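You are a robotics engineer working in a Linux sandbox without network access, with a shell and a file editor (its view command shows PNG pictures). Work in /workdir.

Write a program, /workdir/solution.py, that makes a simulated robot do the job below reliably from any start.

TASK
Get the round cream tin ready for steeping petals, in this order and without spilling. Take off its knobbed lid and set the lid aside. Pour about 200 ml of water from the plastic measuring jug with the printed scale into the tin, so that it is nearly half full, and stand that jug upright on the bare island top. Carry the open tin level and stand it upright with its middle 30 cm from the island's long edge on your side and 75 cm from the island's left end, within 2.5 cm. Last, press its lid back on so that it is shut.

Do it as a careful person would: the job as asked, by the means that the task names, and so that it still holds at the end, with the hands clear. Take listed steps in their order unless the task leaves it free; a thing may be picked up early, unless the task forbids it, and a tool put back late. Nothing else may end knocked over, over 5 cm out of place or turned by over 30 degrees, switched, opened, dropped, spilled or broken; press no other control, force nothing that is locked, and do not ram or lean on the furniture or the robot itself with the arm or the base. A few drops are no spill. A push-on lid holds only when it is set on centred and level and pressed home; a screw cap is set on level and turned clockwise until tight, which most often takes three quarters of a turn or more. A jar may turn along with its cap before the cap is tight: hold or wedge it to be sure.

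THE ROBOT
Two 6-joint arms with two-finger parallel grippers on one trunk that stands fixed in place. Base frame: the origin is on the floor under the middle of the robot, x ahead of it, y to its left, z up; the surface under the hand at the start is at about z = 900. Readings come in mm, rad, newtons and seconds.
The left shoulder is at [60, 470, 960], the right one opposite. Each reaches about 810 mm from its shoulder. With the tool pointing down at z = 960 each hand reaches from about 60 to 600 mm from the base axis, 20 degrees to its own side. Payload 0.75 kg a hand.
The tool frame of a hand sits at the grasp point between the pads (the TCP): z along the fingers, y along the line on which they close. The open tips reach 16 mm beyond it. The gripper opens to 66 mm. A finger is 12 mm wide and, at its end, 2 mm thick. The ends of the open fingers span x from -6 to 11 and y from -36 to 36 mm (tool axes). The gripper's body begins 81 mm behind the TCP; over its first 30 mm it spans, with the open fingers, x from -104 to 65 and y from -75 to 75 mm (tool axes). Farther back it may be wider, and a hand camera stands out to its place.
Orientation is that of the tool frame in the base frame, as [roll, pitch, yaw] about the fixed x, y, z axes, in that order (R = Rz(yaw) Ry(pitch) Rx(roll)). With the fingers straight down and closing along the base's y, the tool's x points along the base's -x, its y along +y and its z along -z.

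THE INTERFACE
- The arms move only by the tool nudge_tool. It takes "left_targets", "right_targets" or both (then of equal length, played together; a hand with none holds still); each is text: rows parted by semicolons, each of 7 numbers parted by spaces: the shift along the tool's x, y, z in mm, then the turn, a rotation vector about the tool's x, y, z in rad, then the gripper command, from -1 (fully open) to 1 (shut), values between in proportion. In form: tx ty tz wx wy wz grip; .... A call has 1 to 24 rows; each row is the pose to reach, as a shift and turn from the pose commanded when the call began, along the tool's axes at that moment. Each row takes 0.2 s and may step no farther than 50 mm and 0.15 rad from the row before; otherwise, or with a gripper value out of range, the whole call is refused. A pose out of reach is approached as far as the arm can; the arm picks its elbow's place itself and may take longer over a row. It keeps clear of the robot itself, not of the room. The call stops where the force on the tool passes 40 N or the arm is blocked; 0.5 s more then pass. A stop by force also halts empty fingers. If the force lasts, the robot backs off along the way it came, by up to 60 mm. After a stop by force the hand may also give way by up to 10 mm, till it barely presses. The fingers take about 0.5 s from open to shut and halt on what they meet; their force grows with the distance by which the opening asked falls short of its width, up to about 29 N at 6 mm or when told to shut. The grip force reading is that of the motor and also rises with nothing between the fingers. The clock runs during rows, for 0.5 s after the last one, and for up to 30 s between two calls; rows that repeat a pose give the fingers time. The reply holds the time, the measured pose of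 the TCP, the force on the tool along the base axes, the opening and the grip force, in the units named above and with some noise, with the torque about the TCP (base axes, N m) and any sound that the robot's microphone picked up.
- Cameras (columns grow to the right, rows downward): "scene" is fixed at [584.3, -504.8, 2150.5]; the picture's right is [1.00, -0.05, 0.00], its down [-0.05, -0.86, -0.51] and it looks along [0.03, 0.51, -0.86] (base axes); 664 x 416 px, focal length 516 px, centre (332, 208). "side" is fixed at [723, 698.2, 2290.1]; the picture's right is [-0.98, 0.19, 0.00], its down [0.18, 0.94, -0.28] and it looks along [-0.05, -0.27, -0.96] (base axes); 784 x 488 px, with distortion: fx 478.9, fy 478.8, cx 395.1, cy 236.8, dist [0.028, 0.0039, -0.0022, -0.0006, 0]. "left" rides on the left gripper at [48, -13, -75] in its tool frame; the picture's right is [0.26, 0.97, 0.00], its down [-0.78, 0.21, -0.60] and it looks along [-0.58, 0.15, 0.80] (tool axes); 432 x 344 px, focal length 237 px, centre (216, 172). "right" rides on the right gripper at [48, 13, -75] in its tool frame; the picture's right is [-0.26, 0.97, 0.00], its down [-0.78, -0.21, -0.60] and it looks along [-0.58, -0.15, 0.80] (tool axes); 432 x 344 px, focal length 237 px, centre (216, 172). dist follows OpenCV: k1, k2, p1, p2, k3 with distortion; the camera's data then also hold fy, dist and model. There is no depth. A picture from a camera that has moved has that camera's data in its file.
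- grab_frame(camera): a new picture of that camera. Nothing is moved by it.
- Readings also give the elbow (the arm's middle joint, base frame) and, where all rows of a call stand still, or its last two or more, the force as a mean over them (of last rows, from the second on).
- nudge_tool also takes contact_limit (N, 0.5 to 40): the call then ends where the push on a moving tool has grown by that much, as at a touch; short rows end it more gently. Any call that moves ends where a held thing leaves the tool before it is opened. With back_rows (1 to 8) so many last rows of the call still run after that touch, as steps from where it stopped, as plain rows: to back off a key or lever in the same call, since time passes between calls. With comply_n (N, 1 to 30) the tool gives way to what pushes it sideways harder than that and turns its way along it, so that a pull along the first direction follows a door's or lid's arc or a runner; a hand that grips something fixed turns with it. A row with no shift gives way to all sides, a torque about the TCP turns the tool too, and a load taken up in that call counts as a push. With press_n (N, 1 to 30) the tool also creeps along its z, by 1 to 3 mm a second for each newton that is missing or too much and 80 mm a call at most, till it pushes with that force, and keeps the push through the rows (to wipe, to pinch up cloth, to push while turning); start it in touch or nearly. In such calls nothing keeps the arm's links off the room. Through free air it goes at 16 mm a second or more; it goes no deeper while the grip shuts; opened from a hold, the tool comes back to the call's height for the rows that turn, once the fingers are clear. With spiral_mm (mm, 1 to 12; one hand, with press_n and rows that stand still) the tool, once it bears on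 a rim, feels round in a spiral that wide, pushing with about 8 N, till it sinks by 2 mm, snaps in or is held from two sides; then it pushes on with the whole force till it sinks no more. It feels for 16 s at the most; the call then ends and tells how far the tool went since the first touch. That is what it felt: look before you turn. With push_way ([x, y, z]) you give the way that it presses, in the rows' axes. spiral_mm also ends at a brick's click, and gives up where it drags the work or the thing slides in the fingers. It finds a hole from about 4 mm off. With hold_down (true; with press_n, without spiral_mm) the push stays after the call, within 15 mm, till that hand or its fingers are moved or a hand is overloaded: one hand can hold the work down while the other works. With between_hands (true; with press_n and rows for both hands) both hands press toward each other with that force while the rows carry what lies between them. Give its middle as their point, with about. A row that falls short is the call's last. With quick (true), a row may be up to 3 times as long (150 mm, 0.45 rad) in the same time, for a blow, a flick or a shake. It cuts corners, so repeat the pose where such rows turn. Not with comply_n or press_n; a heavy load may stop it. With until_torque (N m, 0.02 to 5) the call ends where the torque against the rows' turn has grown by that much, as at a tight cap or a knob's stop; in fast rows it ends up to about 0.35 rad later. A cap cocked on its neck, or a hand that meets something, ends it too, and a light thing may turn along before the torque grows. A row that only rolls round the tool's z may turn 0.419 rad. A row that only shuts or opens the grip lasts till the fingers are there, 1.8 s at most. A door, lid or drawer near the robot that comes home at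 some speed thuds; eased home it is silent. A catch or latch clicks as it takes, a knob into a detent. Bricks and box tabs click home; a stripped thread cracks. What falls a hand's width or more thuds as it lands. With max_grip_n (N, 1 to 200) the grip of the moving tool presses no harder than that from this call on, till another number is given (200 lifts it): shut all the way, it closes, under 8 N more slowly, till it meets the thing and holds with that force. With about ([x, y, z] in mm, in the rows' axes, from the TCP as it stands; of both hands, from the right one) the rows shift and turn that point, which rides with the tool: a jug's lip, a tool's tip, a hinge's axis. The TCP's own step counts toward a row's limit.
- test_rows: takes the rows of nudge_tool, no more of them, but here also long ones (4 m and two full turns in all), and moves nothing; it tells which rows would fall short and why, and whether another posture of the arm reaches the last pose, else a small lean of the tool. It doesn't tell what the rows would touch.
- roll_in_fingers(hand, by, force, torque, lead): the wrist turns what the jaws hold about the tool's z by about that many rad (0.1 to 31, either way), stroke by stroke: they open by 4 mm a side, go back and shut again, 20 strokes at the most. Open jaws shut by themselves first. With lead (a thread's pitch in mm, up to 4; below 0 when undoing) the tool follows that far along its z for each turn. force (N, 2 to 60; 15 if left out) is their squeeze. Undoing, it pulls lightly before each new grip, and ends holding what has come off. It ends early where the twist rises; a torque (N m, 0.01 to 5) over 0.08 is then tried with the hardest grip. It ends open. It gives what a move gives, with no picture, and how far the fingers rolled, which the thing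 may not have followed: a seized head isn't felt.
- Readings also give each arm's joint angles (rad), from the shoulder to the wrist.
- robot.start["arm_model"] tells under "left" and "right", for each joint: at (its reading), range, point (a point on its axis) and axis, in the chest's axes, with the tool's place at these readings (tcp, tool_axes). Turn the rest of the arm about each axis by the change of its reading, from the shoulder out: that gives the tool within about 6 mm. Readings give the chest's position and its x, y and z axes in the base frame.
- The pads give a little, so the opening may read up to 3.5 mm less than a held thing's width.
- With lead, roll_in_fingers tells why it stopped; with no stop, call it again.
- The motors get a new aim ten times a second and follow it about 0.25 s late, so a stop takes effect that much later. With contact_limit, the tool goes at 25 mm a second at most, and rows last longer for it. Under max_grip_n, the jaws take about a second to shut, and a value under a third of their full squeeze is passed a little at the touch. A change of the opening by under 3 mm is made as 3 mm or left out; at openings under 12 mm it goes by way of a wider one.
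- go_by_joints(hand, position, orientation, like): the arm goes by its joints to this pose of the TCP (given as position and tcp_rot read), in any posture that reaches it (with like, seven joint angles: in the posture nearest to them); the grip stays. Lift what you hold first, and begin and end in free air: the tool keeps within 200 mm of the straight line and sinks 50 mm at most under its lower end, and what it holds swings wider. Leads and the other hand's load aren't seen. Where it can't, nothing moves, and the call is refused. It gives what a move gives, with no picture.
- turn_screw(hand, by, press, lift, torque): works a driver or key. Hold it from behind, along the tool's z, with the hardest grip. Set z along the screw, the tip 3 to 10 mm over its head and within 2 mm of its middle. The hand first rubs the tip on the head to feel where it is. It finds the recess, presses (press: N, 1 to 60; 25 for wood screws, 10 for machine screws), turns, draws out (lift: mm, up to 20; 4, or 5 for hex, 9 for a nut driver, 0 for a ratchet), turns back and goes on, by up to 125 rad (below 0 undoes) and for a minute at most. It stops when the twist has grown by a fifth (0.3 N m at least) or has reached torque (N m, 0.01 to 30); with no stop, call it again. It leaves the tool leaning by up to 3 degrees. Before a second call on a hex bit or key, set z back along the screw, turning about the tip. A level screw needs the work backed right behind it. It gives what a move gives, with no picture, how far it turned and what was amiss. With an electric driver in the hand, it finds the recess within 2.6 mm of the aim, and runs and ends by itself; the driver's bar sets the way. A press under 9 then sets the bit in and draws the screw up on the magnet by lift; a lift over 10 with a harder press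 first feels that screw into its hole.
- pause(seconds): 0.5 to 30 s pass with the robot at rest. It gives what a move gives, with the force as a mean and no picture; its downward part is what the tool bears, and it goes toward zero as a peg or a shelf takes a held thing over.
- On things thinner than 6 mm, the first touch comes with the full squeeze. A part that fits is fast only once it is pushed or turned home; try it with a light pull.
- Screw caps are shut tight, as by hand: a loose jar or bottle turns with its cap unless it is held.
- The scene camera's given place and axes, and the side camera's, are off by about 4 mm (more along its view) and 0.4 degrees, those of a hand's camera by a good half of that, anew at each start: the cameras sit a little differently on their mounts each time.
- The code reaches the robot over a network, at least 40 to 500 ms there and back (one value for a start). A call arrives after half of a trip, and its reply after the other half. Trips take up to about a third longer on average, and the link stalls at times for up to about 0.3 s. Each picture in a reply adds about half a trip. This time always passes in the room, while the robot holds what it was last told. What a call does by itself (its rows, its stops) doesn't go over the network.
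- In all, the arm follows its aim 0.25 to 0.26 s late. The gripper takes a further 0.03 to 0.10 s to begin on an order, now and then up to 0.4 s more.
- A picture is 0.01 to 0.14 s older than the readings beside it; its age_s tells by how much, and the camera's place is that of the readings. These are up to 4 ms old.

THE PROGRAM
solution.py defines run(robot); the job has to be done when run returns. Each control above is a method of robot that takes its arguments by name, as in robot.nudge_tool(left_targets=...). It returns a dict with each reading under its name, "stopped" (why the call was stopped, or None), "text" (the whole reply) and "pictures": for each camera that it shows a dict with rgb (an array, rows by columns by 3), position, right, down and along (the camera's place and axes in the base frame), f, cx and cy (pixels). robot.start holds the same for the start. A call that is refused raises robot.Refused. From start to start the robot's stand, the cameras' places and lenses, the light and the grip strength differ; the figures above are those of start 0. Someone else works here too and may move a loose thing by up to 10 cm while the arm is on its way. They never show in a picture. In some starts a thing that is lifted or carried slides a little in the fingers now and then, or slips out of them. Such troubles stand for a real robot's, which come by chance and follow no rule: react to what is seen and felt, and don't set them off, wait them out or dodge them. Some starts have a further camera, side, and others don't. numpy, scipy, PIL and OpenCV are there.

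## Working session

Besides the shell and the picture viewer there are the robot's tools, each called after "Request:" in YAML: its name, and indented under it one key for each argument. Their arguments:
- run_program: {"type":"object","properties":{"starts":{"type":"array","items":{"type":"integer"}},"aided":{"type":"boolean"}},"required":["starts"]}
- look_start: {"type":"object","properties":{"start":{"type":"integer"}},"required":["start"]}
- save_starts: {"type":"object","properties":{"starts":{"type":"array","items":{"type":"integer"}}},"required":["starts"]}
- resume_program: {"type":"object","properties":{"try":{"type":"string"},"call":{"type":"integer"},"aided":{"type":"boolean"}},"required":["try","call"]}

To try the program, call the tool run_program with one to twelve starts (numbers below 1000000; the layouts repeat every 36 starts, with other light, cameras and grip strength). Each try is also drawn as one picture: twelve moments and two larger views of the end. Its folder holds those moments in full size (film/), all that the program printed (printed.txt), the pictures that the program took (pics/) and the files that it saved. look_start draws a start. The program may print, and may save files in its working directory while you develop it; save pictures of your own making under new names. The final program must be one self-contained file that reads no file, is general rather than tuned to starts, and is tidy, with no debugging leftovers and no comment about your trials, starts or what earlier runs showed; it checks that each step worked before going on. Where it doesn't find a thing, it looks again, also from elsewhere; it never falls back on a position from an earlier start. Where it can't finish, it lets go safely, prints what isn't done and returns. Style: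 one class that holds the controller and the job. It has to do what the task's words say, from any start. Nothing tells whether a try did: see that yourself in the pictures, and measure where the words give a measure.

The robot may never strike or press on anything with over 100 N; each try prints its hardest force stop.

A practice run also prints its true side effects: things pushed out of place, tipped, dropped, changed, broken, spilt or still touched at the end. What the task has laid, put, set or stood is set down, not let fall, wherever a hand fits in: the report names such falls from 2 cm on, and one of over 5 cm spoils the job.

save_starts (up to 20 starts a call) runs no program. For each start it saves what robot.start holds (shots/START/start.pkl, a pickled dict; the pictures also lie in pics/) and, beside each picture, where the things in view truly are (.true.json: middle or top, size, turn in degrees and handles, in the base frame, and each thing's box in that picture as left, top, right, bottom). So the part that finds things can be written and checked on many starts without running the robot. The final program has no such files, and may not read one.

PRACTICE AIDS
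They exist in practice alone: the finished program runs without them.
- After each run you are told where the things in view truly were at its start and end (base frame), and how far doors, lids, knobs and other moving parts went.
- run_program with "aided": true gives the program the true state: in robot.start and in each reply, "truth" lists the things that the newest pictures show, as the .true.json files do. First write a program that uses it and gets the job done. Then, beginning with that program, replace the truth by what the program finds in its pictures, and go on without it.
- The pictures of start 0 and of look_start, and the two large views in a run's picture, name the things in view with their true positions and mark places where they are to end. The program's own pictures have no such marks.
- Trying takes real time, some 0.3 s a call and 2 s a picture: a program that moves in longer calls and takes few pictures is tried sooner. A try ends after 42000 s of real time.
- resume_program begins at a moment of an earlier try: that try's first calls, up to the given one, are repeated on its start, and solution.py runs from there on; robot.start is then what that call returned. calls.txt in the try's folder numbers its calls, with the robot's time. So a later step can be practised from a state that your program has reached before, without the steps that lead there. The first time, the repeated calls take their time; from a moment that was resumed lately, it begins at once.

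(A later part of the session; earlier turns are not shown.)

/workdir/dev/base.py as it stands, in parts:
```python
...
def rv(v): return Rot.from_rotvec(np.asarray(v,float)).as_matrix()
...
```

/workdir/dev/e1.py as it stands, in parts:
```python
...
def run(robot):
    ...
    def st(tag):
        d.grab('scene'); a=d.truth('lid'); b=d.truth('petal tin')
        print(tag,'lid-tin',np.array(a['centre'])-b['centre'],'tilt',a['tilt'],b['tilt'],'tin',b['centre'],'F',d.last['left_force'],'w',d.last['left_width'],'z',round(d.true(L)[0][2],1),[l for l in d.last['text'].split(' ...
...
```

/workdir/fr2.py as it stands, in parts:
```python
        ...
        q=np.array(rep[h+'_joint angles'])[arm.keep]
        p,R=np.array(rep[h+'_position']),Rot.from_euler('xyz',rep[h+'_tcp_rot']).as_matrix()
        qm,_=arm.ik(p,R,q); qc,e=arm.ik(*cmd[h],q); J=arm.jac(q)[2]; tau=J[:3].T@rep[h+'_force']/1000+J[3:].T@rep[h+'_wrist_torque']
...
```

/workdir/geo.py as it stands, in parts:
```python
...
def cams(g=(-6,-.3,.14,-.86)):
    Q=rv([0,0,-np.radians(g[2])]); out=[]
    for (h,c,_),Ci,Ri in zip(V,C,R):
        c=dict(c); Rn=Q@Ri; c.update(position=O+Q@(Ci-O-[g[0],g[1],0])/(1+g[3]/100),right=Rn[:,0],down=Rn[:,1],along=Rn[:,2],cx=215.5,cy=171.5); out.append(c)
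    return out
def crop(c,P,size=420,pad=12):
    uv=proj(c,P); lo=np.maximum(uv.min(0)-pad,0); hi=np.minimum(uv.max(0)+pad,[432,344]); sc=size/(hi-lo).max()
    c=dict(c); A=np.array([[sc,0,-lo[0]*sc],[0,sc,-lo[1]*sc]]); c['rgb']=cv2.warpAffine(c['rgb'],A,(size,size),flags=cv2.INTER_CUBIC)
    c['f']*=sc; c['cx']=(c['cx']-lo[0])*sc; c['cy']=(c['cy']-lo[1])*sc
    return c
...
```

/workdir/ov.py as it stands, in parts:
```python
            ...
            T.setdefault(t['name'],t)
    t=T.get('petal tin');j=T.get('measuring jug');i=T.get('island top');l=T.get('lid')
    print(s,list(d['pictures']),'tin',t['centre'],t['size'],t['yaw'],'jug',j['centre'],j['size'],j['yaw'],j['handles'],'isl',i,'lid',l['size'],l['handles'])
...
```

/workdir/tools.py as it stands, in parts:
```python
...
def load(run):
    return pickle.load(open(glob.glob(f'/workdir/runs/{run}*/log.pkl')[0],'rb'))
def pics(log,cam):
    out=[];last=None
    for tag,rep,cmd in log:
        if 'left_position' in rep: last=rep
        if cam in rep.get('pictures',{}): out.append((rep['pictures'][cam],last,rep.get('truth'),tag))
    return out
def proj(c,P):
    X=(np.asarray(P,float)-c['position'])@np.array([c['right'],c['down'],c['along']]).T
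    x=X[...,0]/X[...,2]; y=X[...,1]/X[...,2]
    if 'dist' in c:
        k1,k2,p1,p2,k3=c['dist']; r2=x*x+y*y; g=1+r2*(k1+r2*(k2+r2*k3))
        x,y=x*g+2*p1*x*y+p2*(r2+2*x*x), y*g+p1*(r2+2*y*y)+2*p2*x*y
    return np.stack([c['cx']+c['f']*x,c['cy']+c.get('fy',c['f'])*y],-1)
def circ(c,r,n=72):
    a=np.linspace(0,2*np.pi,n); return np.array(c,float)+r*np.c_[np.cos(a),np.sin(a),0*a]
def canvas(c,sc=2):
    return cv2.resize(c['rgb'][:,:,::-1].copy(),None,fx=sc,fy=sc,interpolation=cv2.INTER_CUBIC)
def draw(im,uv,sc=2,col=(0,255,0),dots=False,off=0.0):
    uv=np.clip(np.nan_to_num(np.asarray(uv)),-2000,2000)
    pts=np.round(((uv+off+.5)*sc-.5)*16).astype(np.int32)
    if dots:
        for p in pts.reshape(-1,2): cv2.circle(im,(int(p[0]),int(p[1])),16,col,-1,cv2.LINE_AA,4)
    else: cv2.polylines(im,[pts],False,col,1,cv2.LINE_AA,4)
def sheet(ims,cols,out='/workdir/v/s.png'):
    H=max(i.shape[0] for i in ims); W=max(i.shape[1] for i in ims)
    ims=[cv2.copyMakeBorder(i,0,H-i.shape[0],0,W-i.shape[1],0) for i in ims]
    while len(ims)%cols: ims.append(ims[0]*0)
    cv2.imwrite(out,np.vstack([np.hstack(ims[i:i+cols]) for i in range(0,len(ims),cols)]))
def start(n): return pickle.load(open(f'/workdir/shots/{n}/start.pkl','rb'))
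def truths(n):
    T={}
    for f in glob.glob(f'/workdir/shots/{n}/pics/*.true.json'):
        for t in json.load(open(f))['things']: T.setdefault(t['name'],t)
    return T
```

View /workdir/v/s.png

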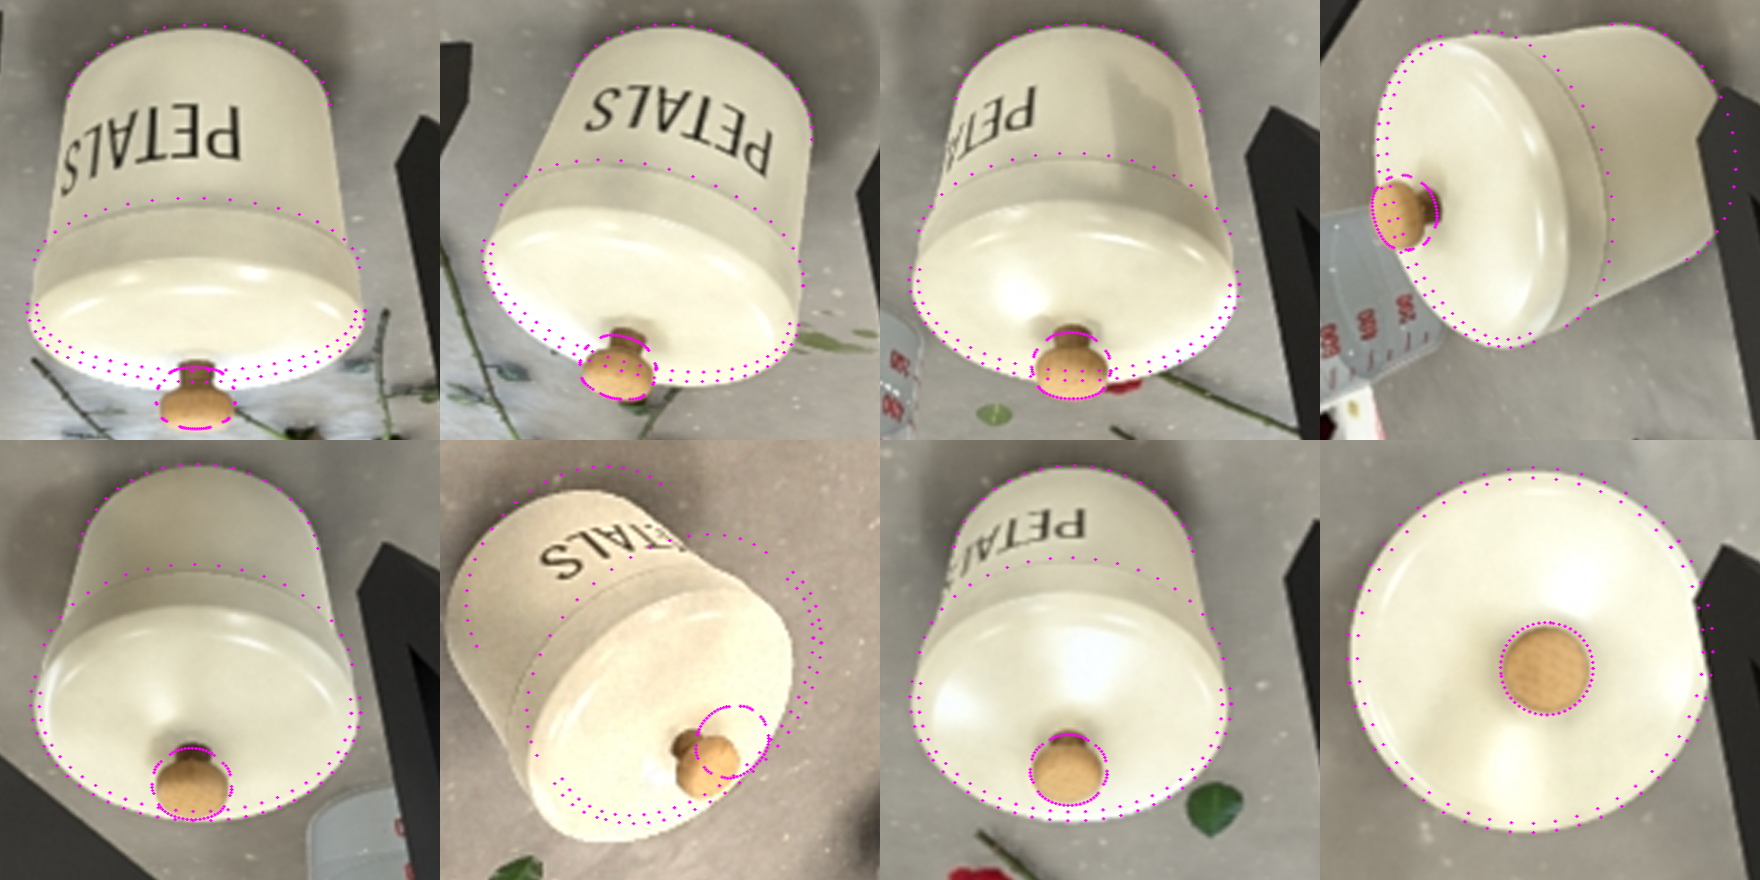

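```bash
cd /workdir && cat > m2.py <<'EOF'
from geo import *
g=np.load('v/g1.npy'); CS=cams(g[:4]); print(g[4:])
RJ=rv([0,0,np.pi/2]); OJ=np.array([410,-151.5,900])
def W(P): return np.asarray(P,float)@RJ.T+OJ
a=np.radians(np.arange(-180,180,4))
def rim():
    r=58.5+12*np.clip(1-np.abs(a)/np.radians(26),0,1)**1.5; return np.c_[r*np.cos(a),r*np.sin(a),144+0*a]
H=np.array([(-58,131),(-75,131),(-88,126),(-96,116),(-99,102),(-98,80),(-96,50),(-94,25)])
ims=[]
for i in(10,9,11,13,17,16,4,12):
    c=crop(CS[i],W([[x,y,z] for x in(-100,70) for y in(-50,50) for z in(0,144)]),440,-10); im=canvas(c,1)
    draw(im,proj(c,W(rim())),1,(255,0,255),dots=True)
    draw(im,proj(c,W(circ([0,0,1],48.3,40))),1,(255,0,255),dots=True)
    for y in(-10,10): draw(im,proj(c,W(np.c_[H[:,0],y+0*H[:,0],H[:,1]])),1,(0,255,0),dots=True)
    ims.append(im)
sheet(ims,4)
EOF
python3 m2.py
```

```text
[ 5.8e+01  1.4e+02  4.9e+01  6.0e+01  4.8e+01  4.7e+01 -1.1e+12  5.1e+01  6.9e+01  4.8e+01  8.5e+01 -1.5e+02]
```

View /workdir/v/s.png

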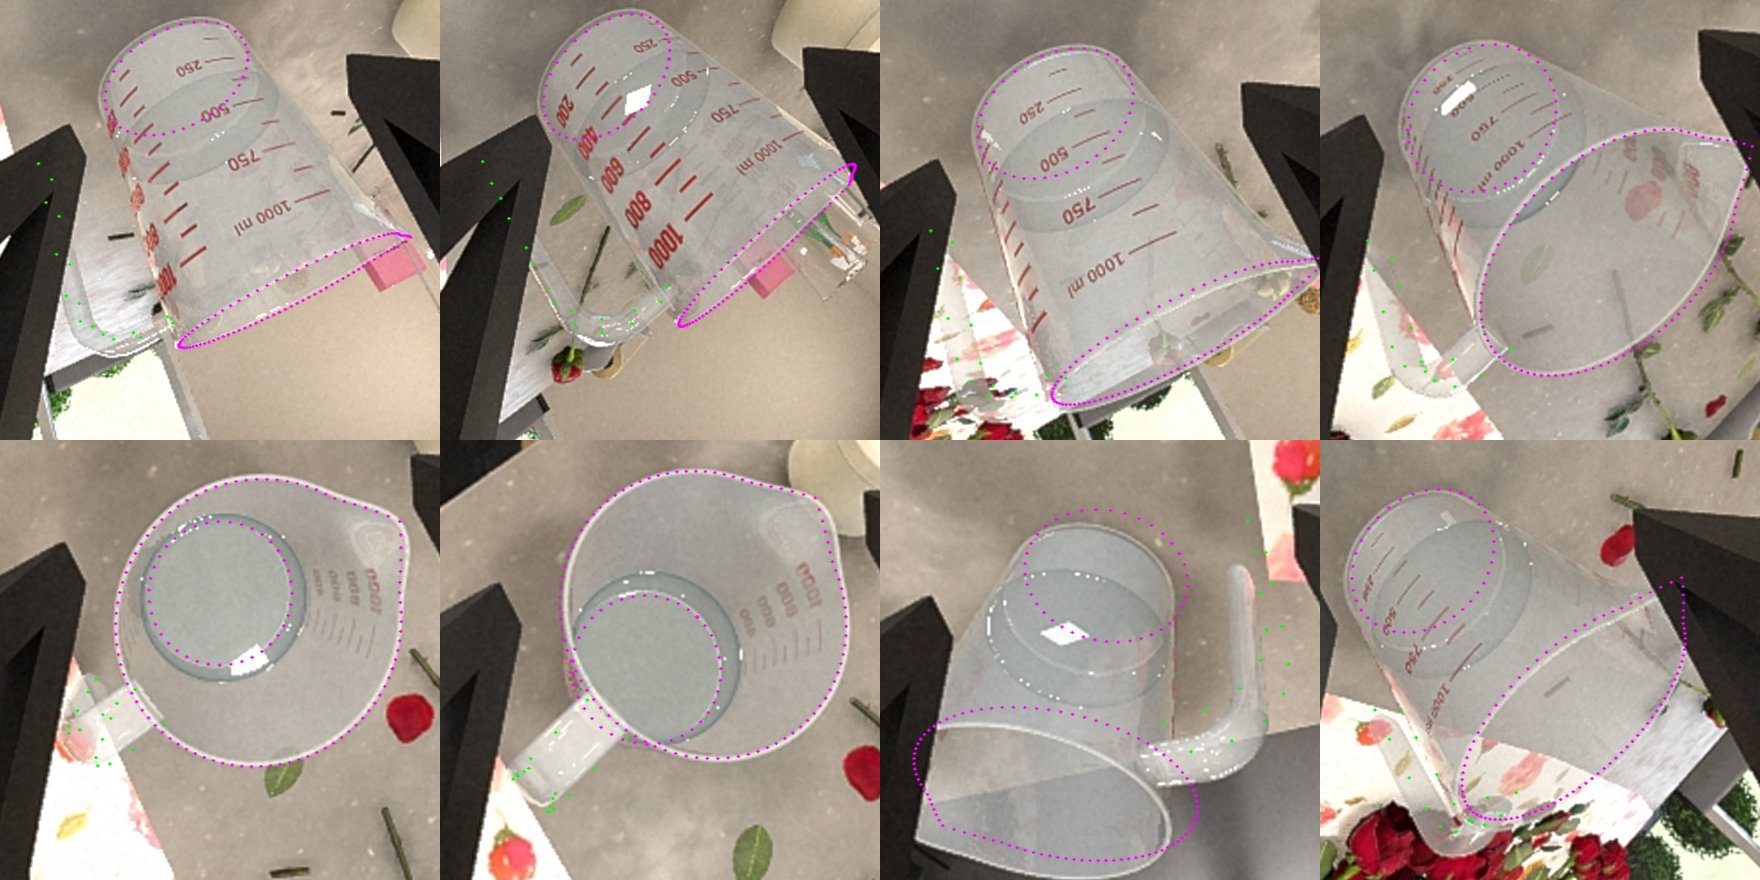

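```bash
cd /workdir && cat > m3.py <<'EOF'
from tools import *
def finger(w,side):
    P=np.array([(x,y,z) for x,y,z in FING]); P[:,1]=side*(P[:,1]+w/2); return P
FING=[(-7,-1,17),(8,-1,17),(-7,3,17),(8,3,17),(-26,-1,-62),(28,-1,-62),(-26,42,-62),(28,42,-62)]
ims=[]
for run,h,idx in(('006','left',[9]),('006','right',[5]),('009','right',[1,10]),('010','left',[1,2,5,6,8])):
    P=pics(load(run),h)
    for i in idx:
        c,last,_,_=P[i]; c=dict(c,cx=215.5,cy=171.5); p=np.array(last[h+'_position']); R=Rot.from_euler('xyz',last[h+'_tcp_rot']).as_matrix(); w=last[h+'_width']
        c['rgb']=(255*(c['rgb']/255.)**.6).astype(np.uint8); im=canvas(c,1.3)
        for s in(1,-1):
            X=finger(w,s)@R.T+p; uv=proj(c,X); hh=cv2.convexHull(uv.astype(np.float32))[:,0]; draw(im,np.vstack([hh,hh[:1]]),1.3)
        cv2.putText(im,f'{h} {w}',(5,20),0,.7,(0,255,255),2); ims.append(im)
sheet(ims,3)
EOF
python3 m3.py
```

```text
(no output)
```

View /workdir/v/s.png

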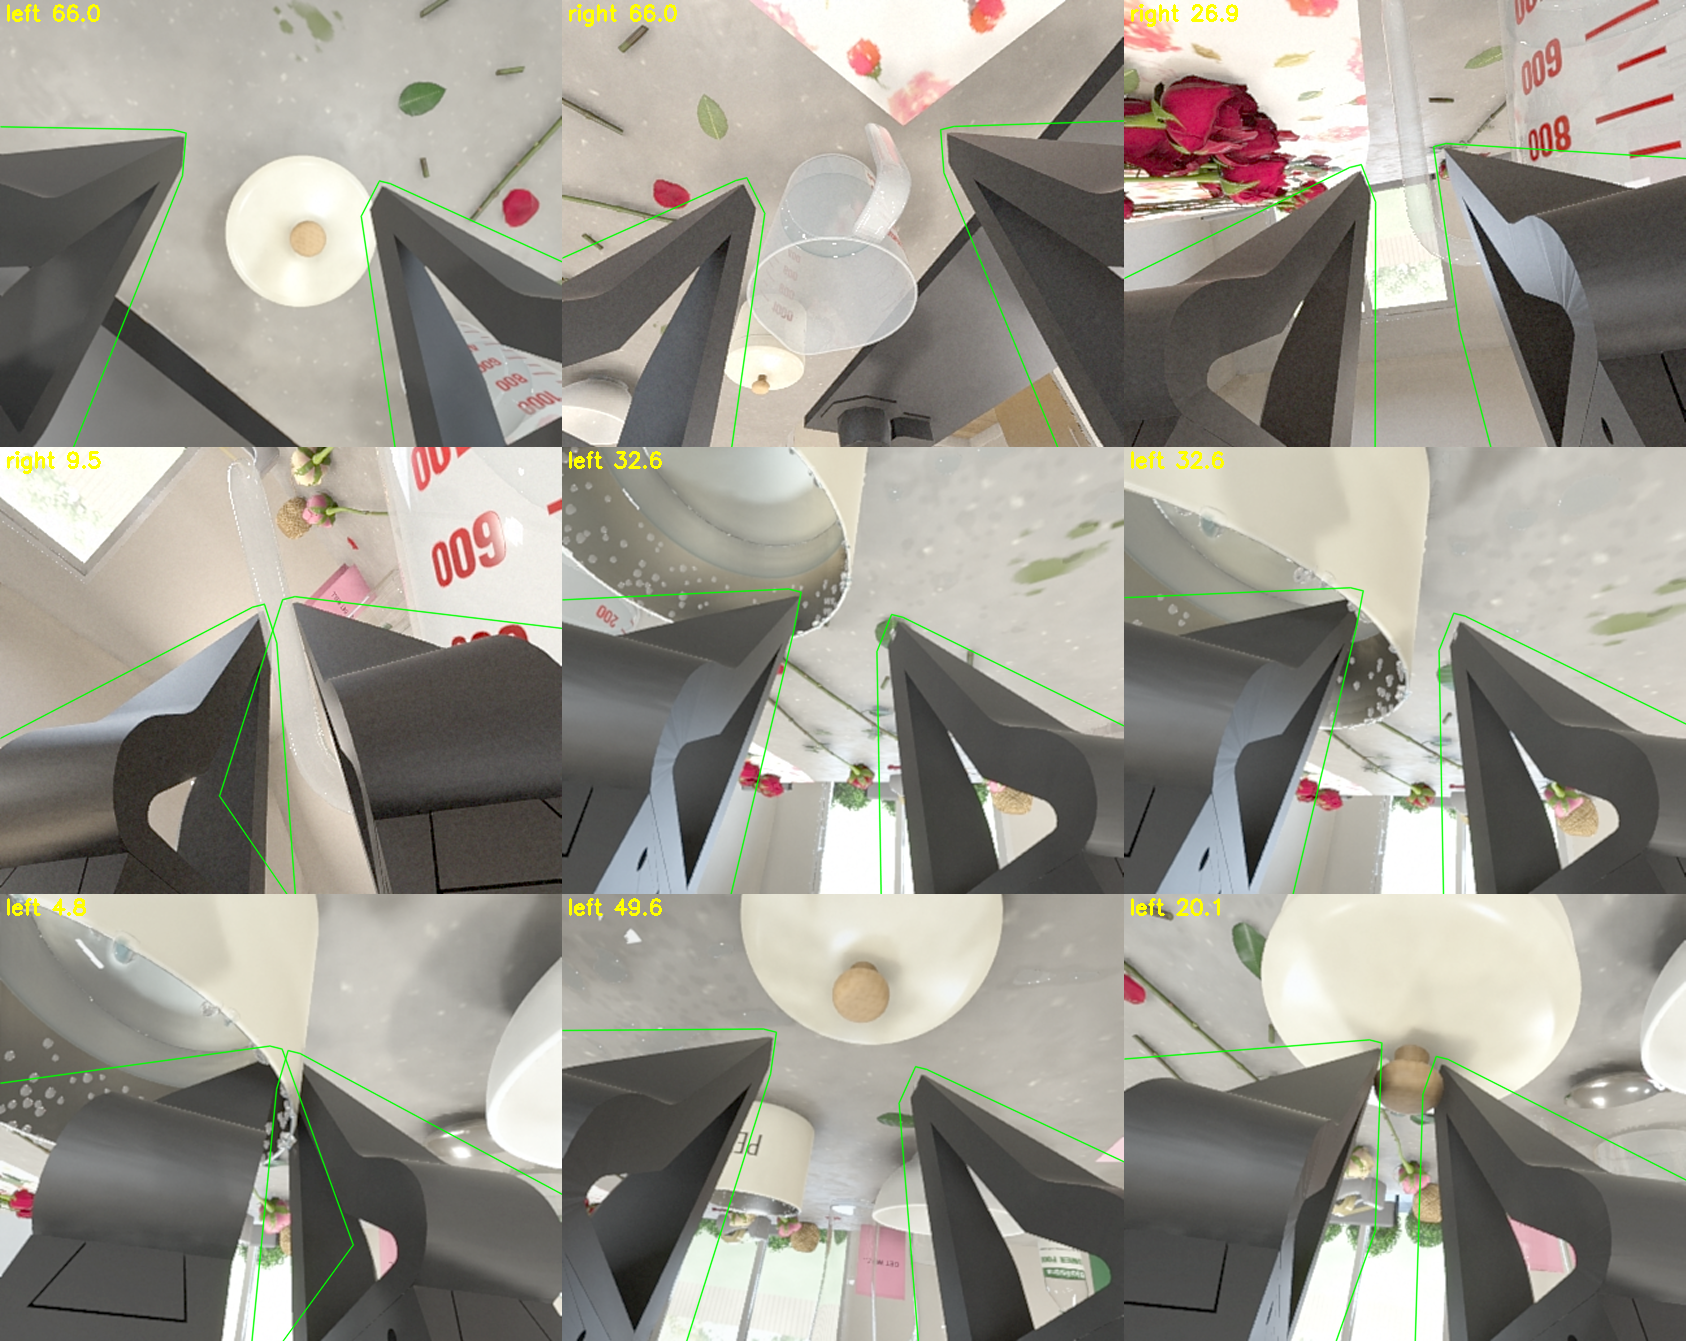

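```bash
cd /workdir && df -h . | tail -1 && cat > r1.py <<'EOF'
from tools import *
ims=[]
X,Y=np.meshgrid(np.arange(100,800,4.),np.arange(1250,-500,-4.))
for n in list(range(0,40,2))[:20]:
    c=start(n)['pictures']['scene']
    uv=proj(c,np.dstack([X,Y,0*X+900])).astype(np.float32)-.5
    im=cv2.remap(c['rgb'][:,:,::-1].copy(),uv,None,cv2.INTER_LINEAR); cv2.putText(im,str(n),(5,20),0,.7,(0,255,255),2); ims.append(im)
sheet(ims,10)
for n in range(40):
    c=start(n)['pictures']['scene']; T=truths(n); print(n,np.round(c['position']),round(c['f']),T['petal tin']['centre'][:2],T.get('island top',{}).get('top'),T.get('island top',{}).get('size'),T['measuring jug']['yaw'],sep=' ')
EOF
python3 r1.py
```

```text
/dev/vda        252G  1.9G   80G   3% /
0 [ 584. -505. 2150.] 516 [410.0, 70.0] [710.0, 350.0, 900.0] [1140.0, 880.0] -90.0
1 [ 613. -748. 1930.] 470 [410.0, 70.0] [710.0, 350.0, 900.0] [1140.0, 880.0] -90.0
2 [1551.  147. 1941.] 418 [410.0, -30.0] [710.0, 250.0, 900.0] [1140.0, 880.0] -90.0
3 [ 970. -699. 1923.] 413 [410.0, 70.0] [710.0, 350.0, 900.0] [1140.0, 880.0] -90.0
4 [ 501. -507. 2140.] 531 [410.0, 70.0] [710.0, 350.0, 900.0] [1140.0, 880.0] -90.0
5 [ 343. -493. 2098.] 559 [410.0, -30.0] [710.0, 250.0, 900.0] [1140.0, 880.0] -90.0
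6 [ 940. -796. 1810.] 455 [410.0, 70.0] [710.0, 350.0, 900.0] [1140.0, 880.0] -90.0
7 [1376.  470. 2126.] 482 [410.0, 70.0] [710.0, 350.0, 900.0] [1140.0, 880.0] -90.0
8 [1381.  157. 2097.] 396 [410.0, -30.0] [710.0, 250.0, 900.0] [1140.0, 880.0] -90.0
9 [ 490. -543. 2114.] 544 [410.0, 70.0] [710.0, 350.0, 900.0] [1140.0, 880.0] -90.0
10 [ 940. -592. 2043.] 410 [410.0, 70.0] [710.0, 350.0, 900.0] [1140.0, 880.0] -90.0
11 [  643. -1134.  1988.] 572 [410.0, -30.0] [710.0, 250.0, 900.0] [1140.0, 880.0] -90.0
12 [ 840. -760. 1894.] 471 [410.0, 70.0] [710.0, 350.0, 900.0] [1140.0, 880.0] -90.0
13 [ 982. -875. 2257.] 537 [410.0, 70.0] [710.0, 350.0, 900.0] [1140.0, 880.0] -90.0
14 [1434. -333. 1906.] 356 [410.0, -30.0] [710.0, 250.0, 900.0] [1140.0, 880.0] -90.0
15 [ 239. -697. 1879.] 567 [410.0, 70.0] [710.0, 350.0, 900.0] [1140.0, 880.0] -90.0
16 [ 251. -488. 2087.] 572 [410.0, 70.0] [710.0, 350.0, 900.0] [1140.0, 880.0] -90.0
17 [1293. -609. 1800.] 344 [410.0, -30.0] [710.0, 250.0, 900.0] [1140.0, 880.0] -90.0
18 [1027. -795. 1772.] 429 [410.0, 70.0] [710.0, 350.0, 900.0] [1140.0, 880.0] -90.0
19 [1042. -614. 1981.] 411 [410.0, 70.0] [710.0, 350.0, 900.0] [1140.0, 880.0] -90.0
20 [1496. -232. 1870.] 357 [410.0, -30.0] [710.0, 250.0, 900.0] [1140.0, 880.0] -90.0
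21 [ 643. -508. 2151.] 490 [410.0, 70.0] [710.0, 350.0, 900.0] [1140.0, 880.0] -90.0
22 [ 248. -472. 2099.] 572 [410.0, 70.0] [710.0, 350.0, 900.0] [1140.0, 880.0] -90.0
23 [ 139. -451. 2040.] 529 [410.0, -30.0] [710.0, 250.0, 900.0] [1140.0, 880.0] -90.0
24 [ 222. -450. 2102.] 572 [410.0, 70.0] [710.0, 350.0, 900.0] [1140.0, 880.0] -90.0
25 [ 312. -496. 2103.] 572 [410.0, 70.0] [710.0, 350.0, 900.0] [1140.0, 880.0] -90.0
26 [1501.  123. 1991.] 403 [410.0, -30.0] [710.0, 250.0, 900.0] [1140.0, 880.0] -90.0
27 [1363.  571. 2105.] 518 [410.0, 70.0] [710.0, 350.0, 900.0] [1140.0, 880.0] -90.0
28 [ 534. -559. 2048.] 482 [410.0, -30.0] [710.0, 250.0, 900.0] [1140.0, 880.0] -90.0
29 [ 678. -768. 1906.] 507 [410.0, 70.0] [710.0, 350.0, 900.0] [1140.0, 880.0] -90.0
30 [ 241. -739. 1748.] 496 [410.0, -30.0] [710.0, 250.0, 900.0] [1140.0, 880.0] -90.0
31 [1218. -611. 1889.] 371 [410.0, 70.0] [710.0, 350.0, 900.0] [1140.0, 880.0] -90.0
32 [  94. -475. 2000.] 529 [410.0, -30.0] [710.0, 250.0, 900.0] [1140.0, 880.0] -90.0
33 [ 363. -489. 2122.] 570 [410.0, 70.0] [710.0, 350.0, 900.0] [1140.0, 880.0] -90.0
34 [ 212. -432. 2091.] 572 [410.0, -30.0] [710.0, 250.0, 900.0] [1140.0, 880.0] -90.0
35 [ 776. -775. 1878.] 462 [410.0, -30.0] [710.0, 250.0, 900.0] [1140.0, 880.0] -90.0
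36 [ 903. -681. 1965.] 415 [410.0, 70.0] [710.0, 350.0, 900.0] [1140.0, 880.0] -90.0
37 [  569. -1042.  2120.] 572 [410.0, 70.0] [710.0, 350.0, 900.0] [1140.0, 880.0] -90.0
38 [ -54. -631. 1716.] 525 [410.0, -30.0] [710.0, 250.0, 900.0] [1140.0, 880.0] -90.0
39 [ 446. -518. 2124.] 552 [410.0, 70.0] [710.0, 350.0, 900.0] [1140.0, 880.0] -90.0
```

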